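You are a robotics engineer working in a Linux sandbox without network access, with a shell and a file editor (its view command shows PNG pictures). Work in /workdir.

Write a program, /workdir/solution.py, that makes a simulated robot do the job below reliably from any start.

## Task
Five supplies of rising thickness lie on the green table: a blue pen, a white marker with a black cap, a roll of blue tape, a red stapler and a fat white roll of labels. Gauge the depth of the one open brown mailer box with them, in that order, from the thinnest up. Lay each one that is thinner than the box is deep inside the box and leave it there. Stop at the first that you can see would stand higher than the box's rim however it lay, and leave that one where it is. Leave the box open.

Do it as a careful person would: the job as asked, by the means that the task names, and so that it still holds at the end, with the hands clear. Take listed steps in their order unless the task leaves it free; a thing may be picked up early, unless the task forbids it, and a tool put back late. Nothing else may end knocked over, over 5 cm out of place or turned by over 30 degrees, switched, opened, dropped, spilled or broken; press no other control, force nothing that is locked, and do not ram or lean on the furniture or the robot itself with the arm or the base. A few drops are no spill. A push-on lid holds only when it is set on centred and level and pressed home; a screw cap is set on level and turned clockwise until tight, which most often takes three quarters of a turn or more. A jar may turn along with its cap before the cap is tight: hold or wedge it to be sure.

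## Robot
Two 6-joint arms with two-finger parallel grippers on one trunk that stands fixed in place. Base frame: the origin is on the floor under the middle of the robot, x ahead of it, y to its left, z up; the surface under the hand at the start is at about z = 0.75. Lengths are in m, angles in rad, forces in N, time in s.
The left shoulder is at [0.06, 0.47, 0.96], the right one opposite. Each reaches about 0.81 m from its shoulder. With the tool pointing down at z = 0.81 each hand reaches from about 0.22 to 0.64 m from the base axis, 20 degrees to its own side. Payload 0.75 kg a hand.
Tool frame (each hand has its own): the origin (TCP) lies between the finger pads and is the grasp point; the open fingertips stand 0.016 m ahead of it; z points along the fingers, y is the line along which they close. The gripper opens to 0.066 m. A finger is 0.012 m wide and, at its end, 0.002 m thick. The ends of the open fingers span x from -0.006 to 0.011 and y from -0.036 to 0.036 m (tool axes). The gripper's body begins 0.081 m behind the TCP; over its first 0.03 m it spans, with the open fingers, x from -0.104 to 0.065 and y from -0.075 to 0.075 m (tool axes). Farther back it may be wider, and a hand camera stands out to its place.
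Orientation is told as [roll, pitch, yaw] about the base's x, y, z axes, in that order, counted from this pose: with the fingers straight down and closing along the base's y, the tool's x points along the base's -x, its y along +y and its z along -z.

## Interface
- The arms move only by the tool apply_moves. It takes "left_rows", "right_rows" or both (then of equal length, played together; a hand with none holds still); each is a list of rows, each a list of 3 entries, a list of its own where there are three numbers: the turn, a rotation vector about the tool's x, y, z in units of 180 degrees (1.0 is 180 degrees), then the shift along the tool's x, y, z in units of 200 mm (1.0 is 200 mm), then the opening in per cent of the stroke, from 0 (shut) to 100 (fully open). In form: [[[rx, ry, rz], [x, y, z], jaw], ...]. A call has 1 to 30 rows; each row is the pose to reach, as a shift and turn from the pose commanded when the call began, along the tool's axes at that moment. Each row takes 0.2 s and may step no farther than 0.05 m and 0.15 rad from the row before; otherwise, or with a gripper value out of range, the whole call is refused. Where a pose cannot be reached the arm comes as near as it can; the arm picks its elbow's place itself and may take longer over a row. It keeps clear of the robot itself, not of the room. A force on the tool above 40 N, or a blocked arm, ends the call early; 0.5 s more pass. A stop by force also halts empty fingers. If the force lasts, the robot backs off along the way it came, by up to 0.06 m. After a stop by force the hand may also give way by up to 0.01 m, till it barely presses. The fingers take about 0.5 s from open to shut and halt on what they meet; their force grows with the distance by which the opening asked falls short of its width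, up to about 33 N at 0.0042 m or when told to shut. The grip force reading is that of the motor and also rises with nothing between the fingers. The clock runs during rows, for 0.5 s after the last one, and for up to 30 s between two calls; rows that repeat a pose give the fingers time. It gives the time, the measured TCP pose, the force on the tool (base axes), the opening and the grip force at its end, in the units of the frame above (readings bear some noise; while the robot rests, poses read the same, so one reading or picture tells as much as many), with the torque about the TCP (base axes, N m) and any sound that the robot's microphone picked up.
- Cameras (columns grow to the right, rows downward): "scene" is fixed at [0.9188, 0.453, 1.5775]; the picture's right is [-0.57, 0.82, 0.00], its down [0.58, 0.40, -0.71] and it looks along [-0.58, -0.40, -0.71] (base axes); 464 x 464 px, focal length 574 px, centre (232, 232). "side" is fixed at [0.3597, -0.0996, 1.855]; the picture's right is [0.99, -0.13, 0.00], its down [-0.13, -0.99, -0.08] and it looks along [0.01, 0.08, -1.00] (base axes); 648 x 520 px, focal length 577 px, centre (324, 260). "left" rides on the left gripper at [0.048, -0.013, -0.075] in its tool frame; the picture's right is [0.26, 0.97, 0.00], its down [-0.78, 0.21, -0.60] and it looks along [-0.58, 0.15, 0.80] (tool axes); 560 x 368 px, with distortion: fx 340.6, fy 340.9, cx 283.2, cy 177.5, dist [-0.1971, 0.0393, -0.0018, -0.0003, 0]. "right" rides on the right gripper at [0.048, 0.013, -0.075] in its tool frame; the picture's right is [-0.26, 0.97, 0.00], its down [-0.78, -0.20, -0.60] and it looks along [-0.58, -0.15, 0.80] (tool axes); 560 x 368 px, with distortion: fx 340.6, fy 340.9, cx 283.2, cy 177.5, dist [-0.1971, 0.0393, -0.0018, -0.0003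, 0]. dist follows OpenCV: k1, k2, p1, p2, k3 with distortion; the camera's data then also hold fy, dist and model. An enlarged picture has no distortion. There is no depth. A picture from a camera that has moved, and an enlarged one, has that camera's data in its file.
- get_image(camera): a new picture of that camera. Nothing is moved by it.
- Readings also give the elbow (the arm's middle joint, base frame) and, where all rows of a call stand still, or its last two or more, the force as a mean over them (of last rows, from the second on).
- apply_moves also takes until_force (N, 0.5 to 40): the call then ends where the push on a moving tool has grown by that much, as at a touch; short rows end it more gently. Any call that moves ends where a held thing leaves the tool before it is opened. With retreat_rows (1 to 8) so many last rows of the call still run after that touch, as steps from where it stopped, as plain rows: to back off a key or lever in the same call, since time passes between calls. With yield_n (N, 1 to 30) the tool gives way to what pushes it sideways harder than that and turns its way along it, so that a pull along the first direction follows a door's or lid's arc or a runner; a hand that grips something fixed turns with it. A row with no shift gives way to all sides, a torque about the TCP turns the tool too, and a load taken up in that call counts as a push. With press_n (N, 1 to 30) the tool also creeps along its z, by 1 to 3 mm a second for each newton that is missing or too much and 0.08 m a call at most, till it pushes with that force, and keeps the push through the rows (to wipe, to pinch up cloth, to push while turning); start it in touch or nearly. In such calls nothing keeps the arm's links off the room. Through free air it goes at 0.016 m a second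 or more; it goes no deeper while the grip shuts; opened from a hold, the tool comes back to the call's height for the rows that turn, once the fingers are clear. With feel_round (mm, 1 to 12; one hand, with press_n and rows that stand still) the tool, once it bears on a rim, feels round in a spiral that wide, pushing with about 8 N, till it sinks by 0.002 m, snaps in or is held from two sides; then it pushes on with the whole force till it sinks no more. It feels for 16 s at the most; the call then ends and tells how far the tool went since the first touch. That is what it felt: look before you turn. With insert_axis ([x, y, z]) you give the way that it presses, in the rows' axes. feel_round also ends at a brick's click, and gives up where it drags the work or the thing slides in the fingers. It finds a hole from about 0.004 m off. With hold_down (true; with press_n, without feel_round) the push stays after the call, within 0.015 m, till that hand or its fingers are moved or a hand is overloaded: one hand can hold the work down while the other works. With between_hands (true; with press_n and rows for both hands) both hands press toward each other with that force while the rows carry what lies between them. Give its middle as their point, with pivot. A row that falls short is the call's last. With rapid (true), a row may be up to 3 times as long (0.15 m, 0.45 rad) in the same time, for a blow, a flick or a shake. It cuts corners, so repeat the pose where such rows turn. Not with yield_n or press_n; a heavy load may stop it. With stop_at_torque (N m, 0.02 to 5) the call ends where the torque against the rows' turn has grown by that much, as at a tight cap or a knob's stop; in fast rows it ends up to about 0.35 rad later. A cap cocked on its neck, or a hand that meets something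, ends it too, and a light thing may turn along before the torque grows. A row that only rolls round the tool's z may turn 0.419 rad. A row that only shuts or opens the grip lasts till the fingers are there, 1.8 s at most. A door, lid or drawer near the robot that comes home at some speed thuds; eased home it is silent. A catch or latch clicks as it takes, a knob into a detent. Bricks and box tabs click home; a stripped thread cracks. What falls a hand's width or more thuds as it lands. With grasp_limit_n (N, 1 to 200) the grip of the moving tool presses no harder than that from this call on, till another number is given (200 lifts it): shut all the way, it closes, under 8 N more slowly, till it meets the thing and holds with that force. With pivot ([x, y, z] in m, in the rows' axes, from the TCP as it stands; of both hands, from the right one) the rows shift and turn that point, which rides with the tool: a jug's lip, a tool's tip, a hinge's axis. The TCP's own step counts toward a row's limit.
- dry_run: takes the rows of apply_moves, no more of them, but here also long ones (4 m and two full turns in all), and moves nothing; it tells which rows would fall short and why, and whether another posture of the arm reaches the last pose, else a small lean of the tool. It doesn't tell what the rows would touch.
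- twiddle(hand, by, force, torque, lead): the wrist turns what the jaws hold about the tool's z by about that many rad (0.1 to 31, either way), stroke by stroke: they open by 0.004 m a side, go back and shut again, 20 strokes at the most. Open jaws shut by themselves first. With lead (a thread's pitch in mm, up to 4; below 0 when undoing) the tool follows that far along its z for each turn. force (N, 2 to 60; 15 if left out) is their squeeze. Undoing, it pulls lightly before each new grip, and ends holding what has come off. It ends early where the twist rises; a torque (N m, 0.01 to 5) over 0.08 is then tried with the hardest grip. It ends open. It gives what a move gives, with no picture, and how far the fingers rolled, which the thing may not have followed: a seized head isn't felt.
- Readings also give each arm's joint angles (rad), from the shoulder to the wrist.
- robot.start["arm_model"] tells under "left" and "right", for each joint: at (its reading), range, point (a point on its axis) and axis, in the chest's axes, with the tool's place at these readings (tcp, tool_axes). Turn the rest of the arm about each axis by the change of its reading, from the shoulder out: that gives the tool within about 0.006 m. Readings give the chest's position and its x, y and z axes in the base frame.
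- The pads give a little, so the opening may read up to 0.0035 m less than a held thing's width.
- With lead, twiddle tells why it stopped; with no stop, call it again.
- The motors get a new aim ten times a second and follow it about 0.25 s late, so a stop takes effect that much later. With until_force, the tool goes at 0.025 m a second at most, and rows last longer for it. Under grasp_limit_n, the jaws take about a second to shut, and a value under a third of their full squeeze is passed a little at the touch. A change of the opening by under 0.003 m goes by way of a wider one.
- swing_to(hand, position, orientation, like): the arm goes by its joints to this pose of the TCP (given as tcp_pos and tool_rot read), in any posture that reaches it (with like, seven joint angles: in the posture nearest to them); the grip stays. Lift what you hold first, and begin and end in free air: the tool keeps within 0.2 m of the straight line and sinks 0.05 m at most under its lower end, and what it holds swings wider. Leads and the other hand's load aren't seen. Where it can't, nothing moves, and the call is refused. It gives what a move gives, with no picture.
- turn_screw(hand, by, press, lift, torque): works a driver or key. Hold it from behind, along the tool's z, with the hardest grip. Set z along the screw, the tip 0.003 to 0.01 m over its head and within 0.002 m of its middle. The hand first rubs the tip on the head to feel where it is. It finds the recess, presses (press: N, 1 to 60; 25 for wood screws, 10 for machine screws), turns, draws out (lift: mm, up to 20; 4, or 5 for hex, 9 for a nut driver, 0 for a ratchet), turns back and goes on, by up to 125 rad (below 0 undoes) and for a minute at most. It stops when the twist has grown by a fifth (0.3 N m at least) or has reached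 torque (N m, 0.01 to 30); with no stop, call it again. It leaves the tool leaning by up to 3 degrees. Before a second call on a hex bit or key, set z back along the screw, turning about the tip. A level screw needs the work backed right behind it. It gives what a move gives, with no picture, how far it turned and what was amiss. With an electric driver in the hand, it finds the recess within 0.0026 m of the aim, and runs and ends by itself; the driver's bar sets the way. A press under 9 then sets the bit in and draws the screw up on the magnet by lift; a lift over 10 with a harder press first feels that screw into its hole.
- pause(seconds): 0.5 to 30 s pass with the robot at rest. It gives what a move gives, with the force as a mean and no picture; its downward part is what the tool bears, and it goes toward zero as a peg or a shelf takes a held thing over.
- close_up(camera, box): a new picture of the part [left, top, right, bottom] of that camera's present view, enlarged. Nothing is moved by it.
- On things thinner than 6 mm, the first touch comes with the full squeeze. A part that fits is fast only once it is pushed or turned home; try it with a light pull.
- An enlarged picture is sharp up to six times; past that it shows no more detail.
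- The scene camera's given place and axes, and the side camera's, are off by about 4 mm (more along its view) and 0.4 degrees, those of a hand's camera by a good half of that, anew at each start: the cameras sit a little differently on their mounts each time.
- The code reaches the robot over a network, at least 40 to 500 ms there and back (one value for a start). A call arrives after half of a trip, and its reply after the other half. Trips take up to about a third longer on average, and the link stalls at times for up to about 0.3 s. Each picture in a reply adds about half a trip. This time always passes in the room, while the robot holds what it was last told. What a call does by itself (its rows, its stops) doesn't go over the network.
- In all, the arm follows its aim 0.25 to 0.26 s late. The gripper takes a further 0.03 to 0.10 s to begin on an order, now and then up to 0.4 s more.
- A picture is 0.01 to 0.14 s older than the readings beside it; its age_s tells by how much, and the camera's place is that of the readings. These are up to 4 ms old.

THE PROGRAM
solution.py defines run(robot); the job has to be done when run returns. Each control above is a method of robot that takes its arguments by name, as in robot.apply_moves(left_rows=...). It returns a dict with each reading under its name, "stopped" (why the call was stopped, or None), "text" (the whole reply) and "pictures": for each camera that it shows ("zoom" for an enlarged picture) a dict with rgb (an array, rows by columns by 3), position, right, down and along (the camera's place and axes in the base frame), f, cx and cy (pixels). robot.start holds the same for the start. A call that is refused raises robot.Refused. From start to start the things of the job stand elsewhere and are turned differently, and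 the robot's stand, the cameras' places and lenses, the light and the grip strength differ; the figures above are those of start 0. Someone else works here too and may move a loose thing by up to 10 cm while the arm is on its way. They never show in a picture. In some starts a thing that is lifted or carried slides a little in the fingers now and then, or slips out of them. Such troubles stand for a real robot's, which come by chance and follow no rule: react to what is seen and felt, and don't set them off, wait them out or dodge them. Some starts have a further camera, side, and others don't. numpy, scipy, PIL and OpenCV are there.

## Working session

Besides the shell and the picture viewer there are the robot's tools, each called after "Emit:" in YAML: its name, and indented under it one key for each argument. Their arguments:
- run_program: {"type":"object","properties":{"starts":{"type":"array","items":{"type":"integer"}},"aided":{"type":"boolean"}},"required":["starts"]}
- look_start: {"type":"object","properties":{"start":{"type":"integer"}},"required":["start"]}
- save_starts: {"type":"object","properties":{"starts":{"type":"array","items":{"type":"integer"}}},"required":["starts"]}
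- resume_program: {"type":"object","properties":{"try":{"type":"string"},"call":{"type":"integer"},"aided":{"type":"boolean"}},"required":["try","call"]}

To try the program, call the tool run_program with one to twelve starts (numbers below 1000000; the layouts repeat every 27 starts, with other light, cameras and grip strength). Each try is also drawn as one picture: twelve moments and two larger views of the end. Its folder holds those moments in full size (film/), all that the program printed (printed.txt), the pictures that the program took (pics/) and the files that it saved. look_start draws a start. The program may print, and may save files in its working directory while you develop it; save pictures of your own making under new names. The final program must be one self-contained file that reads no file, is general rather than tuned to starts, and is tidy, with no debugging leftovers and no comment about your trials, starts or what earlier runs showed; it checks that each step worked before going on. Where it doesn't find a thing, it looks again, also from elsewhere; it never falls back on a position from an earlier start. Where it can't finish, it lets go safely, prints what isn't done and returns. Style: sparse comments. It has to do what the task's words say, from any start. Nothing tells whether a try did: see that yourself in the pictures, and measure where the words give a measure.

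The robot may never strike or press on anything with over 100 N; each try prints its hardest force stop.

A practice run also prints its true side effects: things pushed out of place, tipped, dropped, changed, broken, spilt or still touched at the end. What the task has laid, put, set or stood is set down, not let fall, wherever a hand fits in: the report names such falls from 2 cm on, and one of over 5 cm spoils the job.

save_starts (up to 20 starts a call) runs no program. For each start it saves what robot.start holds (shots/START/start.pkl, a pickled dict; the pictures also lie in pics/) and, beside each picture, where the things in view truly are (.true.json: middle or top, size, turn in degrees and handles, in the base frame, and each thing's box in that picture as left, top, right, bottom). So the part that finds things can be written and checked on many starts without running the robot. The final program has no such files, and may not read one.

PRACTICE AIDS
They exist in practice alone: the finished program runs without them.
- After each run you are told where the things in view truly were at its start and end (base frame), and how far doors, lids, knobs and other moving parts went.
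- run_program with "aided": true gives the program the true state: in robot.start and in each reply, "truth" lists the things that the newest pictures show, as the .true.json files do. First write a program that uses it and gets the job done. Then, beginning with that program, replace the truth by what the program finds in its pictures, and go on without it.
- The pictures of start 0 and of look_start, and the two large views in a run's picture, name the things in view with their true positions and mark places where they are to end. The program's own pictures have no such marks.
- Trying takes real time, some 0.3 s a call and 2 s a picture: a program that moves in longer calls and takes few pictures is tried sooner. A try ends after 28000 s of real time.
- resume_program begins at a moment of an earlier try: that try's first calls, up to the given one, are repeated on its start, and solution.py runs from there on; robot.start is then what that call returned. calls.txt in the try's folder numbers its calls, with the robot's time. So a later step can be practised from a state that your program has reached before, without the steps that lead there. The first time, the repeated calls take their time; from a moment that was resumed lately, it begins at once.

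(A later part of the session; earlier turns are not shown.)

```bash
cd /workdir && cat src/e_arm.py src/x_debug.py
```

```text
# ---------------------------------------------------------------- motion

class Trouble(Exception):
    """A step did not go as planned; the job looks again and retries."""


class Change(Trouble):
    """Something is no longer where it was; the pose that was tried is not to blame."""


class Missing(Trouble):
    """A thing is nowhere to be seen."""


def lead(q, way):
    """How far each joint's aim must lie past its goal to overcome weight and friction."""
    reach = UPPER * math.sin(q[1] + CRANK) + FORE * math.sin(q[1] + q[2])
    shoulder_sag = 0.004 + 0.035 * reach
    sag = np.array([0, shoulder_sag + 0.002, 0.01, 0, 0, 0])
    return way * np.array([0.003, shoulder_sag, 0.008, 0.005, 0.005, 0.006]) - sag


class Arm:
    def __init__(self, robot, world, hand, rng):
        self.robot, self.world, self.hand, self.rng = robot, world, hand, rng
        self.jaw, self.load = STROKE, None
        self.take(robot.start)
        self.aim, self.goal, self.way = None, self.q, np.zeros(6)

    def take(self, reading):
        self.reading = self.world.reading = reading
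        self.q = joints_of(reading, self.hand)
        self.pose = pose_of(reading, self.hand)
        self.width = reading[self.hand + "_gripper_width"]
        self.world.set_arm(self.hand, self.q)

    def sync(self):
        """Makes the commanded pose known by commanding the measured one."""
        self.aim, self.goal, self.way = self.pose, self.q, np.zeros(6)
        with suppress(self.robot.Refused):
            self.take(self.robot.swing_to(hand=self.hand, position=self.reading[self.hand + "_tcp_pos"],
                                          orientation=self.reading[self.hand + "_tool_rot"],
                                          like=self.reading[self.hand + "_joint angles"]))

    def send(self, poses):
        """Plays absolute poses as rows."""
        while poses:
            p0, R0 = self.aim
            rows = []
            for p, R in poses[:30]:
                spin = rotvec(R0.T @ R)
                if norm(spin) > 2.6:
                    break
                rows.append([(spin / math.pi).tolist(), ((p - p0) @ R0 / 0.2).tolist(), 100 * self.jaw / STROKE])
            try:
                self.take(self.robot.apply_moves(**{self.hand + "_rows": rows}))
                stopped = self.reading["stopped"] or "out of reach" in self.reading["text"] and "a pose is out of reach"
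            except self.robot.Refused as refusal:
                stopped = refusal
            if stopped:
                DEBUG("STOP", self.reading["text"])
                self.sync()
                raise (Change if "left the tool" in str(stopped) else Trouble)(f"the {self.hand} arm halted ({stopped})")
            self.aim, poses = poses[len(rows) - 1], poses[len(rows):]

    def play(self, path, pace):
        """Follows a joint path; pace is the longest step of a row at each of its points."""
        if self.aim is None:
            self.sync()
        aims = []
        for q in path:
            self.way = np.clip(self.way + (q - self.goal) / 0.003, -1, 1)
            self.goal = q
            aims.append(q + lead(q, self.way))
        aims = np.vstack([inverse(self.hand, *self.aim)[0], aims])
        fine = np.concatenate([np.linspace(a, b, 9)[1:] for a, b in zip(aims, aims[1:])])
        P, R = forward(self.hand, fine)
        P, R = np.vstack([self.aim[0], P]), np.concatenate([self.aim[1][None], R])
        pace = np.repeat(np.broadcast_to(pace, len(path)), 8)
        rows = np.cumsum(np.maximum(norm(np.diff(P, axis=0)) / pace,
                                    norm(rotvec(np.swapaxes(R[:-1], 1, 2) @ R[1:])) / np.minimum(5 * pace, 0.12)))
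        picks = np.searchsorted(rows, np.linspace(0, rows[-1], int(rows[-1]) + 2)[1:-1]).tolist() + [len(rows) - 1]
        self.send([(P[k + 1], R[k + 1]) for k in picks])

    def space(self):
        return Space(self.world, self.hand, max(self.width, self.jaw), self.load)

    def go(self, p, R):
        space = self.space()
        q, reachable = inverse(self.hand, p, R)
        path = route(space, self.goal, np.clip(q, Q_LOW, Q_HIGH), self.rng)
        if path is None:
            raise Trouble(f"there is no free path for the {self.hand} arm")
        path = resample(path, 0.003)
        room = ndimage.minimum_filter1d(space.clearances(path)[:, :3].min(1), 15)
        DEBUG("go", self.hand, "room", (space.clearances(path).min(0) * 1000).round(), "ends", (space.clearances(path[[0, -1]])[:, 0] * 1000).round(), "len", len(path) * 3, reachable)
        self.play(path, np.clip(room * 0.7, 0.01, 0.036))

    def line(self, p, R):
        p0, R0 = forward(self.hand, self.goal)
        spin = rotvec(R0.T @ R)
        t = np.linspace(0, 1, int(max(norm(p - p0) / 0.003, norm(spin) / 0.02)) + 2)[1:, None]
        path, _ = inverse(self.hand, p0 + t * (p - p0), R0 @ rotmat(t * spin))
        if norm(forward(self.hand, path[-1])[0] - p) > 0.005 or abs(path - path.clip(Q_LOW, Q_HIGH)).max() > 0.05:
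            raise Trouble(f"the place is out of the {self.hand} arm's reach")
        self.play(path, 0.012)

    def above(self, p, R, height):
        """The best place over a pose to come down from or to rise to, with the fingers sliding in their own plane."""
        space, flat = self.space(), UP - R[:, 1] * R[2, 1]
        options = []
        for way in (flat, UP, flat - R[:, 2], -R[:, 2], flat - 3 * R[:, 2]):
            for part in (1, 0.7, 0.4):
                target = p + way / max(way[2], 0.3) * height * part
                q, ok = inverse(self.hand, np.linspace(p, target, 6)[1:], np.tile(R, (5, 1, 1)))
                options.append((space.strain(q).mean() + 2 * (1 - part) + 1e3 * (not ok.all()), target))
        return min(options, key=lambda option: option[0])[1]

    def rise(self, height):
        p, R = forward(self.hand, self.goal)
        self.line(self.above(p, R, height), R)

    def unswing(self, p, R, swing, floor):
        """Comes down to a pose on an arc round the low end of a swung thing, which the floor turns back."""
        name, held = self.load
        balls = thing_spheres(name)
        spokes = (placed(balls, held) - PINCH) @ turn(1, -np.linspace(swing, 0, 30)) @ R.T
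        end = spokes[:, spokes[0, :, 2].argmin()]
        heights = np.maximum(floor + balls[0, 3] - 0.004 - spokes[..., 2].min(1) - (p + R @ PINCH)[2], 0.014)
        space = Space(self.world, self.hand, self.width)
        for share in (1, 0.75, 0.5):
            arc = p + np.c_[share * (end[-1] - end)[:, :2], heights]
            arc = np.vstack([np.linspace(arc[0] + 0.02 * UP, arc[0], 6, endpoint=False), arc])
            path, ok = inverse(self.hand, arc, np.tile(R, (len(arc), 1, 1)))
            room = space.clearances(path)[:, 0]
            DEBUG("   unswing", share, ok.all(), room.min())
            if ok.all() and room.min() > min(room[-1] - 0.005, 0.01):
                self.go(arc[0], R)
                return self.play(path, 0.006)
        raise Trouble(f"the {name} has swung in the fingers")

    def lower(self, p, R, beyond, back_off=0.0):
        """Steps down to a pose, or this far beyond it, until a touch; returns how far above the pose it got."""
        heights, pushes = [], []
        for step in range(14):
            aim = 0.014 - 0.003 * step
            self.line(p + aim * UP, R)
            heights.append(self.pose[0][2] - p[2])
            pushes.append(self.reading[self.hand + "_contact_force"][2])
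            DEBUG("   lower", round(aim * 1000), "pos", np.round((self.pose[0] - p) * 1000, 1), self.reading[self.hand + "_contact_force"])
            touched = (step > 1 and heights[-3] - heights[-1] < 0.001 or heights[-1] > aim + 0.013
                       or pushes[-1] > min(np.median(pushes[:3]) + 7, 15))
            if touched or heights[-1] < 0.0015 - beyond:
                break
        self.goal, self.way = self.q, np.zeros(6)
        if back_off and (touched or heights[-1] > aim + 0.005):
            self.line(self.pose[0] + back_off * UP, self.pose[1])
        else:
            self.play(self.q[None], 0.03)
        DEBUG("   relaxed", np.round((self.pose[0] - p) * 1000, 1), self.reading[self.hand + "_contact_force"])
        return heights[-1]

    def grip(self, opening):
        self.jaw = opening
        self.send([self.aim] * 3)

    def park(self):
        side = SIDE[self.hand]
        rest = np.array([0.05, 0.2 * side, 0.97]), turn(2, -side * math.pi / 2) @ DOWN
        if abs(self.q - inverse(self.hand, *rest)[0]).max() > 0.1:
            self.go(*rest)


import pickle, time, traceback
TRUE = {}
T0 = time.process_time()
NAMES = {'pen': 'pen', 'marker': 'marker pen', 'tape': 'masking tape', 'stapler': 'stapler', 'labels': 'label roll'}
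import builtins
def DEBUG(*a):
    with open('log.txt', 'a') as f: builtins.print(*a, file=f)
def print(*a): DEBUG(*a); builtins.print(*a)
def CHECK(name, x):
    if x is None or not TRUE: return ''
    if name == 'box':
        t = TRUE.get('top')
        if not t: return ''
        return f"| err {np.round((x[:2]-t['top'][:2])*1000)} {math.degrees(wrap(x[2]-math.radians(t['yaw']))):.1f} lid {TRUE.get('mailer box lid',{}).get('now')}"
    t = TRUE.get(NAMES[name])
    if not t: return '| no truth'
    return f"| err {np.round((x[:2]-t['centre'][:2])*1000)} {0 if name in BORE else math.degrees(wrap(x[2]-math.radians(t['yaw']))):.0f} tilt {t.get('tilt')} z {t.get('foot_top_z')}"
class Spy:
    def __init__(self, robot):
        self.r, self.Refused, self.n = robot, robot.Refused, 0
        self.start = robot.start
        if NO_SIDE: self.start = {**robot.start, 'pictures': {c: p for c, p in robot.start['pictures'].items() if c != 'side'}}
        self.note(robot.start, 'start')
    def note(self, reply, tag):
        for t in reply.get('truth') or []:
            if t['name'] != 'mailer box lid' or (t['now'] > 50 and t['centre'][0] < 0.95 and abs(t['centre'][1]) < 0.45): TRUE['top' if t['name'] == 'mailer box' and 'top' in t else t['name']] = t
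        if tag:
            light = {k: v for k, v in {**(JOB[0].world.reading if JOB else {}), **reply}.items() if k != 'pictures'}
            light['pictures'] = {c: {k: v for k, v in p.items() if k != 'rgb'} for c, p in reply['pictures'].items()}
            light['all'] = dict(TRUE)
            if JOB: light['things'], light['box'] = dict(JOB[0].world.things), JOB[0].world.box and JOB[0].world.box.state
            pickle.dump(light, open(f'r{self.n:03d}_{tag}.pkl', 'wb'))
    def __getattr__(self, name):
        def call(**k):
            self.n += 1
            reply = getattr(self.r, name)(**k)
            self.note(reply, k.get('camera'))
            if name != 'get_image':
                for l in reply['text'].split('\n'):
                    if not l.startswith(('left_', 'right_', 't:', 'chest', 'stops so', 'truth')) and 'joints allow' not in l: DEBUG('   TEXT', self.n, l[:300])
            if name == 'get_image': DEBUG(f"      [{self.n} {k['camera']} t={JOB[0].world.reading['t']:.0f} cpu={time.process_time()-T0:.0f}]")
            return reply
        return call
JOB = []
_init = Job.__init__
def init(self, robot): _init(self, robot); JOB.append(self)
Job.__init__ = init
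_run = run
def run(robot):
    np.set_printoptions(suppress=True, linewidth=200)
    _run(Spy(robot))
NO_SIDE = False
```

```bash
cd /workdir && cat src/a_kin.py src/b_world.py
```

```text
import math
from contextlib import suppress
from itertools import takewhile

import cv2
import numpy as np
from scipy import ndimage
from scipy.spatial.transform import Rotation

TABLE = 0.75
UP = np.array([0.0, 0.0, 1.0])
DOWN = np.diag([-1.0, 1.0, -1.0])


def turn(axis, angle):
    angle = np.asarray(angle, float)
    i, j = (axis + 1) % 3, (axis + 2) % 3
    R = np.zeros(angle.shape + (3, 3))
    R[..., axis, axis] = 1
    R[..., i, i] = R[..., j, j] = np.cos(angle)
    R[..., j, i] = np.sin(angle)
    R[..., i, j] = -R[..., j, i]
    return R


def rotvec(R):
    return Rotation.from_matrix(R).as_rotvec()


def rotmat(v):
    return Rotation.from_rotvec(v).as_matrix()


def wrap(angle, period=2 * math.pi):
    return (angle + period / 2) % period - period / 2


def norm(v):
    return np.linalg.norm(v, axis=-1)


def apply(R, v):
    return np.einsum("...ij,...j->...i", R, v)


# ---------------------------------------------------------------- arms

SIDE = {"left": 1, "right": -1}
OTHER = {"left": "right", "right": "left"}
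UPPER, FORE, HAND, CRANK = 0.3058, 0.3, 0.1998, 0.196
TIP, STROKE, PINCH = 0.016, 0.066, np.array([0.002, 0, 0.008])
FLANGE = np.array([[0.0, 0, 1], [0, 1, 0], [-1, 0, 0]])
Q_LOW = np.array([-2.2, -1.2, 0.38, -2.2, 0.3, -2.9])
Q_HIGH = np.array([2.2, 1.205, 2.75, 2.2, 2.05, 2.9])
# With the elbow straighter than this, joint friction alone reads as enough force to halt the arm.
STRETCHED = 0.6


def shoulder(hand):
    return np.array([0.06, 0.47 * SIDE[hand], 0.96])


def links(hand, q):
    """Origin and axes of the upper arm, forearm, wrist link and tool at joint angles q."""
    a, s, e, r, w, t = np.moveaxis(np.asarray(q, float), -1, 0)
    heading = turn(2, a)
    upper = heading @ turn(1, s + CRANK - math.pi / 2)
    elbow = shoulder(hand) + UPPER * upper[..., 0]
    fore = heading @ turn(1, s + e - math.pi / 2) @ turn(0, r)
    wrist = elbow + FORE * fore[..., 0]
    link = fore @ turn(1, w)
    return (elbow, upper), (wrist, fore), (wrist, link), (wrist + HAND * link[..., 0], link @ turn(0, t) @ FLANGE)


def forward(hand, q):
    return links(hand, q)[3]


def inverse(hand, p, R):
    """Elbow-up joint angles for a tool pose, and whether they are usable."""
    d = p - HAND * R[..., 2] - shoulder(hand)
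    a = np.arctan2(d[..., 1], d[..., 0])
    length = norm(d)
    bend = np.arccos(np.clip((length ** 2 - UPPER ** 2 - FORE ** 2) / (2 * UPPER * FORE), -1, 1))
    s = (np.arctan2(norm(d[..., :2]), d[..., 2]) - CRANK
         - np.arctan2(FORE * np.sin(bend), UPPER + FORE * np.cos(bend)))
    e = bend + CRANK
    M = np.swapaxes(turn(2, a) @ turn(1, s + e - math.pi / 2), -1, -2) @ R @ FLANGE.T
    q = np.stack([a, s, e, np.arctan2(M[..., 1, 0], -M[..., 2, 0]),
                  np.arccos(np.clip(M[..., 0, 0], -1, 1)),
                  np.arctan2(M[..., 0, 1], M[..., 0, 2])], -1)
    return q, np.all((q > Q_LOW) & (q < Q_HIGH), -1)


def tool_spheres(hand, gap):
    """Rows of x, y, z, radius in the tool frame; the fingers come first."""
    balls = []
    for s in (-1, 1):
        for x0, x1, z, r in ((-0.003, 0.008, 0.013, 0.003), (-0.006, 0.01, 0.001, 0.006),
                             (-0.01, 0.013, -0.015, 0.0095), (-0.014, 0.016, -0.036, 0.015),
                             (-0.006, 0.006, -0.06, 0.016)):
            balls += [(x, s * (gap / 2 + min(r, 0.015)), z, r) for x in (x0, x1)]
    for s in (-1, 1):
        for x, y in ((0.008, 0.064), (0.014, 0.04), (0.019, 0.014)):
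            balls += [(k * x, s * y, -0.086, 0.016) for k in (-1, 1)]
        balls += [(-0.106, s * 0.008, -0.116, 0.021), (-0.086, s * 0.008, -0.129, 0.021)]
    balls += [(0.055, -0.015 * SIDE[hand], -0.084, 0.013), (-0.05, 0, -0.128, 0.017), (0, 0, -0.114, 0.031)]
    return np.array(balls)


FINGERS = 20
LINK_SPHERES = (
    np.array([(0, 0, 0, 0.055), (-0.05, 0, 0, 0.05), (-0.11, 0, 0, 0.04), (-0.17, 0, 0, 0.04)]),
    np.array([(0, 0.015, 0, 0.021), (0, -0.015, 0, 0.021), (-0.005, 0, 0, 0.028), (-0.03, 0, 0, 0.028),
              (-0.058, 0, 0, 0.028), (-0.085, 0, 0, 0.028), (-0.064, -0.023, 0, 0.027),
              (-0.085, -0.023, 0, 0.027), (-0.115, 0, 0, 0.026), (-0.14, 0, 0, 0.026), (-0.165, 0, 0, 0.026),
              (-0.19, 0, 0, 0.026), (-0.215, 0, 0, 0.028), (-0.245, 0, 0, 0.04), (-0.27, 0, 0, 0.048)]),
    np.array([(0.025, 0.013, 0, 0.02), (0.025, -0.013, 0, 0.02), (0.052, 0.011, 0.002, 0.023),
              (0.052, -0.011, 0.002, 0.023), (0.048, 0, 0.02, 0.023)]))


def arm_spheres(hand, q, tool):
    frames = links(hand, q)[::-1]
    parts = (tool,) + LINK_SPHERES[::-1]
    centres = [p[:, None] + balls[:, :3] @ np.swapaxes(R, 1, 2) for (p, R), balls in zip(frames, parts)]
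    return np.concatenate(centres, 1), np.concatenate([balls[:, 3] for balls in parts])


def joints_of(reading, hand):
    a, s, _, e, r, w, t = reading[hand + "_joint angles"]
    k = -SIDE[hand]
    return np.array([k * a, s, e, k * r, w, k * t])


def pose_of(reading, hand):
    R = Rotation.from_euler("xyz", reading[hand + "_tool_rot"]).as_matrix() @ DOWN
    return np.array(reading[hand + "_tcp_pos"]), R


# ---------------------------------------------------------------- things

FLOOR, RIM = TABLE + 0.003, TABLE + 0.084
INNER = np.array([0.162, 0.1405])
HINGE = np.array([0.0, 0.151, TABLE + 0.082])
OPEN_LID, LID_MARGIN = math.radians(112), 0.014
ORDER = ("pen", "marker", "tape", "stapler", "labels")
SIZE = {"pen": (0.142, 0.011, 0.01), "marker": (0.135, 0.019, 0.018), "tape": (0.112, 0.112, 0.025),
        "stapler": (0.15, 0.038, 0.058), "labels": (0.09, 0.09, 0.106)}
BORE = {"tape": 0.038, "labels": 0.0}


def slab(P, low, high):
    gaps = [np.maximum(low[i] - P[..., i], P[..., i] - high[i]) for i in range(len(low))]
    outside = np.sqrt(sum(np.maximum(g, 0) ** 2 for g in gaps))
    return outside + np.minimum(np.maximum.reduce(gaps), 0)


def thing_distance(name, P):
    """Signed distance of points in the thing's frame, whose origin is under its middle."""
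    length, width, height = SIZE[name]
    if name in BORE:
        flat = np.stack([np.hypot(P[..., 0], P[..., 1]), P[..., 2]], -1)
        return slab(flat, (BORE[name] or -1, 0), (length / 2, height))
    return slab(P, (-length / 2, -width / 2, 0), (length / 2, width / 2, height))


def thing_spheres(name):
    length, width, height = SIZE[name]
    if name in BORE:
        r = height / 2
        return np.array([((length / 2 - r) * math.cos(a), (length / 2 - r) * math.sin(a), r, r)
                         for a in np.arange(14) * math.pi / 7])
    r = min(width, height) / 2
    return np.array([(x, 0, z, r) for z in sorted({r, height - r})
                     for x in np.linspace(r - length / 2, length / 2 - r, 7)])


def local(P, pose):
    return (P - pose[0]) @ pose[1]


def flat_pose(x, y, yaw, z=TABLE):
    return np.array([x, y, z]), turn(2, yaw)


def compose(a, b):
    return a[0] + apply(a[1], b[0]), a[1] @ b[1]


def invert(pose):
    R = np.swapaxes(pose[1], -1, -2)
    return -apply(R, pose[0]), R


def placed(balls, pose):
    return pose[0][..., None, :] + balls[:, :3] @ np.swapaxes(pose[1], -1, -2)


def lid_axes(angle):
    """Columns: along the hinge, up the lid, and out of its inner face."""
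    return turn(0, math.pi - angle)


class Box:
    """The open mailer: x runs along the hinge and y toward it."""
    STEP, CORNER, SHAPE = 0.005, np.array([0, -0.27, TABLE - 0.02]), (62, 142, 116)
    fields = {}

    def __init__(self, x, y, yaw, lid):
        self.state = np.array([x, y, yaw, lid])
        self.pose = flat_pose(x, y, yaw, 0.0)

    @staticmethod
    def body_distance(Q):
        return np.minimum.reduce([slab(Q, (0.162, -0.152, 0), (0.176, 0.151, RIM)),
                                  slab(Q, (-1, -0.146, 0), (0.176, -0.1405, RIM)),
                                  slab(Q, (-1, 0.1405, 0), (0.176, 0.151, RIM))])

    @staticmethod
    def lid_distance(Q, angle):
        L = (Q - HINGE) @ lid_axes(angle)
        return np.minimum.reduce([slab(L, (-1, 0, -0.003), (0.17, 0.302, 0.002)),
                                  slab(L, (-1, 0.302, -0.003), (0.18, 0.38, 0.002)),
                                  slab(L, (0.165, 0, 0), (0.17, 0.295, 0.068)),
                                  slab(L, (0.176, 0.302, 0), (0.18, 0.365, 0.07))])

    @classmethod
    def field(cls, degrees):
        """Distance to the box; the lid falls flat if it is nudged, so it counts as thicker than it is."""
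        if degrees not in cls.fields:
            Q = np.stack(np.indices(cls.SHAPE, np.float32), -1) * cls.STEP + cls.CORNER
            lid = cls.lid_distance(Q, math.radians(degrees)) - LID_MARGIN
            cls.fields[degrees] = np.minimum(cls.body_distance(Q), lid).astype(np.float32)
        return cls.fields[degrees]

    def distance(self, P):
        Q = local(P, self.pose)
        Q[..., 0] = abs(Q[..., 0])
        index = np.moveaxis((Q - self.CORNER) / self.STEP, -1, 0)
        return ndimage.map_coordinates(self.field(round(math.degrees(self.state[3]))), index,
                                       order=1, mode="nearest")

    def hides(self, P, eye):
        """Whether the box stands between the points and an eye."""
        Q, way = local(P, self.pose), (eye - P) @ self.pose[1]
        steps = np.arange(0.003, 0.55, 0.0035)[:, None]
        Q = np.float32(Q[..., None, :] + np.minimum(steps / norm(way)[..., None, None], 1) * way[..., None, :])
        Q[..., 0] = abs(Q[..., 0])
        return np.minimum(self.body_distance(Q), self.lid_distance(Q, self.state[3])).min(-1) < -0.0004

    def parts(self):
        """Corners of the body and of the lid with its flaps."""
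        body = np.array([(x, y, z) for x in (-0.18, 0.18) for y in (-0.155, 0.155) for z in (TABLE, RIM)])
        lid = np.array([(x, y, z) for x in (-0.185, 0.185) for y in (0, 0.385) for z in (-0.005, 0.07)])
        return placed(body, self.pose), placed(lid @ lid_axes(self.state[3]).T + HINGE, self.pose)

    def inset(self, P):
        """How far points are inside the walls, seen from above."""
        return np.min(INNER - abs(local(P, self.pose)[..., :2]), -1)


class World:
    """What the arms must keep clear of."""
    CELL, CORNER, SHAPE = 0.005, np.array([0.1, -0.8]), (180, 320)
    CELLS = np.dstack([np.stack(np.indices(SHAPE), -1) * CELL + CORNER, np.full(SHAPE, TABLE)])
    CLUTTER_HEIGHT = 0.085

    def __init__(self):
        self.box = self.reading = None
        self.things = {}
        self.clutter = self.bare = np.full(self.SHAPE, -1.0)
        self.arms = {}

    def lookup(self, grid, P):
        index = np.moveaxis((P[..., :2] - self.CORNER) / self.CELL, -1, 0)
        return ndimage.map_coordinates(grid, index, order=1, mode="nearest")

    def fixed_distance(self, P):
        return np.minimum(self.box.distance(P), slab(P, (-0.3, -0.6, 0), (0.18, 0.6, TABLE + 0.083)) + 0.003)

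    def other_arm_distance(self, hand, P):
        balls = self.arms[OTHER[hand]]
        gaps = (P * P).sum(-1)[..., None] - 2 * P @ balls[:, :3].T + (balls[:, :3] ** 2).sum(1)
        return (np.sqrt(abs(gaps)) - balls[:, 3]).min(-1)

    def loose_distance(self, P, skip=()):
        d = np.full(P.shape[:-1], 0.2)
        for name, pose in self.things.items():
            if name not in skip:
                d = np.minimum(d, thing_distance(name, local(P, pose)))
        beside, height = self.lookup(self.clutter, P), P[..., 2] - TABLE
        mound = np.maximum.reduce([beside, 0.7 * (beside + height - 0.035), height - self.CLUTTER_HEIGHT])
        return np.minimum(d, mound)

    def set_arm(self, hand, q):
        (elbow, _), (wrist, _), _, (p, R) = links(hand, q)
        balls = [(*(p + R @ c), r) for c, r in (((0, 0, -0.03), 0.06), ((0, 0, -0.1), 0.085),
                                                ((-0.09, 0, -0.12), 0.045))]
        balls += [(*c, 0.055) for c in np.linspace(wrist, elbow, 4)]
        balls += [(*shoulder(hand), 0.1), (*(shoulder(hand) + elbow) / 2, 0.07)]
        self.arms[hand] = np.array(balls)


# ---------------------------------------------------------------- paths

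LEVER = np.array([0.5, 0.5, 0.35, 0.2, 0.22, 0.12])
BRACKET = np.array([[-0.106, 0, -0.116], [-0.086, 0, -0.129]])


def self_clearance(hand, q):
    """Gap between the gripper's bracket and the forearm, and between the hand and its own base."""
    _, (wrist, fore), _, (p, R) = links(hand, q)
    P = (p[:, None] + BRACKET @ np.swapaxes(R, 1, 2) - wrist[:, None]) @ fore
    bracket = slab(P, (-0.3, -0.045, -0.022), (0, 0.022, 0.022)).min(1) - 0.01
    body = p - 0.1 * R[..., 2]
    return np.minimum(bracket, norm((body - shoulder(hand))[:, :2]) - 0.17)


class Space:
    """Clearance of one arm, with what it carries, as a function of its joint angles."""

    def __init__(self, world, hand, gap=STROKE, load=None):
        self.world, self.hand = world, hand
        self.tool = tool_spheres(hand, gap)
        self.skip, self.up, self.dangle = (), None, 0
        if load:
            name, held = load
            balls = thing_spheres(name)
            self.tool = np.vstack([self.tool, np.c_[placed(balls, held), balls[:, 3]]])
            self.skip, self.up = (name,), held[1][:, 2]
            self.dangle = 0.05 if name in BORE else norm(placed(balls, held) - PINCH).max() + balls[0, 3]

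    def swing_gaps(self, q):
        """Gaps to what the load would meet if it swung down in the fingers."""
        if not self.dangle:
            return np.ones((len(q), 1))
        p, R = forward(self.hand, q)
        level = np.cross(R[..., 1], UP)[:, None] * np.array([0, 0, -0.7, 0.7])[:, None]
        C = (p + R @ PINCH)[:, None] + self.dangle * (level - np.outer([0.5, 1, 0.7, 0.7], UP))
        C[..., 2] = np.maximum(C[..., 2], FLOOR)
        return np.minimum(self.world.fixed_distance(C), self.world.loose_distance(C, self.skip) + 0.02)

    def gaps(self, q):
        """Gaps to the fixed obstacles, to the table and what lies on it, to the arm itself, and for a swing."""
        C, r = arm_spheres(self.hand, q, self.tool)
        n = len(self.tool)
        fixed = np.minimum(self.world.fixed_distance(C), self.world.other_arm_distance(self.hand, C))
        loose = np.minimum(self.world.loose_distance(C[:, :n], self.skip), C[:, :n, 2] - FLOOR)
        own = np.c_[self_clearance(self.hand, q) + 0.015, 0.2 * (q[:, 2] - STRETCHED)]
        return fixed - r, loose + 0.008 - r[:n], own, self.swing_gaps(q) + 0.012

    def clearances(self, q):
        return np.stack([gaps.min(1) for gaps in self.gaps(q)], 1)

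    def strain(self, q):
        *gaps, swing = self.gaps(q)
        gaps = np.hstack(gaps + [0.02 + 0.5 * swing])
        cost = (np.maximum(0.05 - gaps, 0) ** 3).sum(1) * 600 + np.maximum(0.03 - gaps.min(1), 0) ** 2 * 600
        R = forward(self.hand, q)[1]
        up = -R[:, 2, 2] if self.up is None else R[:, 2] @ self.up
        return cost + (1 - up) ** 2 * (0.02 if self.up is None else 0.15)


def resample(path, step=None, count=None):
    along = np.r_[0, np.cumsum(norm(np.diff(path, axis=0) * LEVER) + 1e-9)]
    at = np.linspace(0, along[-1], count or int(along[-1] / step) + 2)
    return np.stack([np.interp(at, along, path[:, j]) for j in range(6)], 1)


def connect(slack, start, goal, rng, tries=900):
    """Two random trees grown toward each other; None if they do not meet."""
    def grow(tree, target, reach):
        nodes, parents = tree
        i = int(np.argmin(norm((np.array(nodes) - target) * LEVER)))
        line = resample(np.array([nodes[i], target]), 0.012)[1:]
        part = line[:reach]
        blocked = np.flatnonzero(slack(part) < 0)
        n = blocked[0] if len(blocked) else len(part)
        for k in sorted({*range(3, n, 4), n - 1} - {-1}):
            nodes.append(line[k])
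            parents.append(i)
            i = len(nodes) - 1
        return n > 0, n == len(line)

    def branch(tree):
        i, out = len(tree[0]) - 1, []
        while i >= 0:
            out.append(tree[0][i])
            i = tree[1][i]
        return out

    trees = ([start], [-1]), ([goal], [-1])
    if grow(trees[0], goal, 999)[1]:
        return np.array([start, goal])
    for k in range(tries):
        a, b = trees[k % 2], trees[1 - k % 2]
        seed = a[0][rng.integers(len(a[0]))]
        target = np.clip(seed + rng.normal(size=6) * rng.choice([0.02, 0.06, 0.15]) / LEVER, Q_LOW, Q_HIGH)
        if grow(a, target, 16)[0] and grow(b, a[0][-1], 999)[1]:
            return np.array(branch(trees[0])[::-1] + branch(trees[1]))
    return None


def ease(space, path, slack):
    """Shorten a path and push it away from obstacles."""
    def merit(q):
        return space.strain(q).mean() + 0.02 * len(q) * ((np.diff(q, axis=0) * LEVER) ** 2).sum()

    path = resample(path, 0.012)
    for rounds in range(3):
        q = resample(path, count=int(np.clip(len(resample(path, 0.018)), 6, 60)))
        n = len(q) - 2
        smooth = np.linalg.inv(2.2 * np.eye(n) - np.eye(n, k=1) - np.eye(n, k=-1))
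        value, step = merit(q), 0.02
        for _ in range(22):
            probes = q[1:-1] + np.r_[np.zeros((1, 6)), np.diag(0.001 / LEVER)][:, None]
            costs = space.strain(probes.reshape(-1, 6)).reshape(7, n)
            slope = (costs[1:] - costs[0]).T / 0.001 / len(q) - 0.04 * len(q) * np.diff(q, 2, axis=0) * LEVER
            way = smooth @ slope
            way /= norm(way).max() + 1e-12
            while step > 3e-4:
                trial = q.copy()
                trial[1:-1] = np.clip(q[1:-1] - step * way / LEVER, Q_LOW, Q_HIGH)
                new = merit(trial)
                if new < value and slack(resample(trial, 0.01)).min() > -0.002:
                    q, value, step, path = trial, new, min(step * 1.6, 0.05), trial
                    break
                step /= 2
            else:
                break
    return path, value


def route(space, start, goal, rng):
    """A joint path that keeps the widest berth it can; only near its ends may it be as tight as they are."""
    ends = np.array([start, goal])
    at_ends = space.clearances(ends) - 0.003

    def slack(q):
        away = norm((q[:, None] - ends) * LEVER)[..., None]
        return (space.clearances(q) - np.minimum((at_ends + 0.2 * away).min(1), berth)).min(1)

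    for near, swing in ((0.022, 0.022), (0.012, 0.015), (0.012, -1), (0.004, -1), (-0.004, -1)):
        berth, found = np.array([near, near, near, swing]), []
        for _ in range(3):
            path = connect(slack, start, goal, rng)
            if path is None:
                break
            found.append(ease(space, path, slack))
            if len(path) == 2:
                break
        if found:
            return min(found, key=lambda f: f[1])[0]
    return None
```

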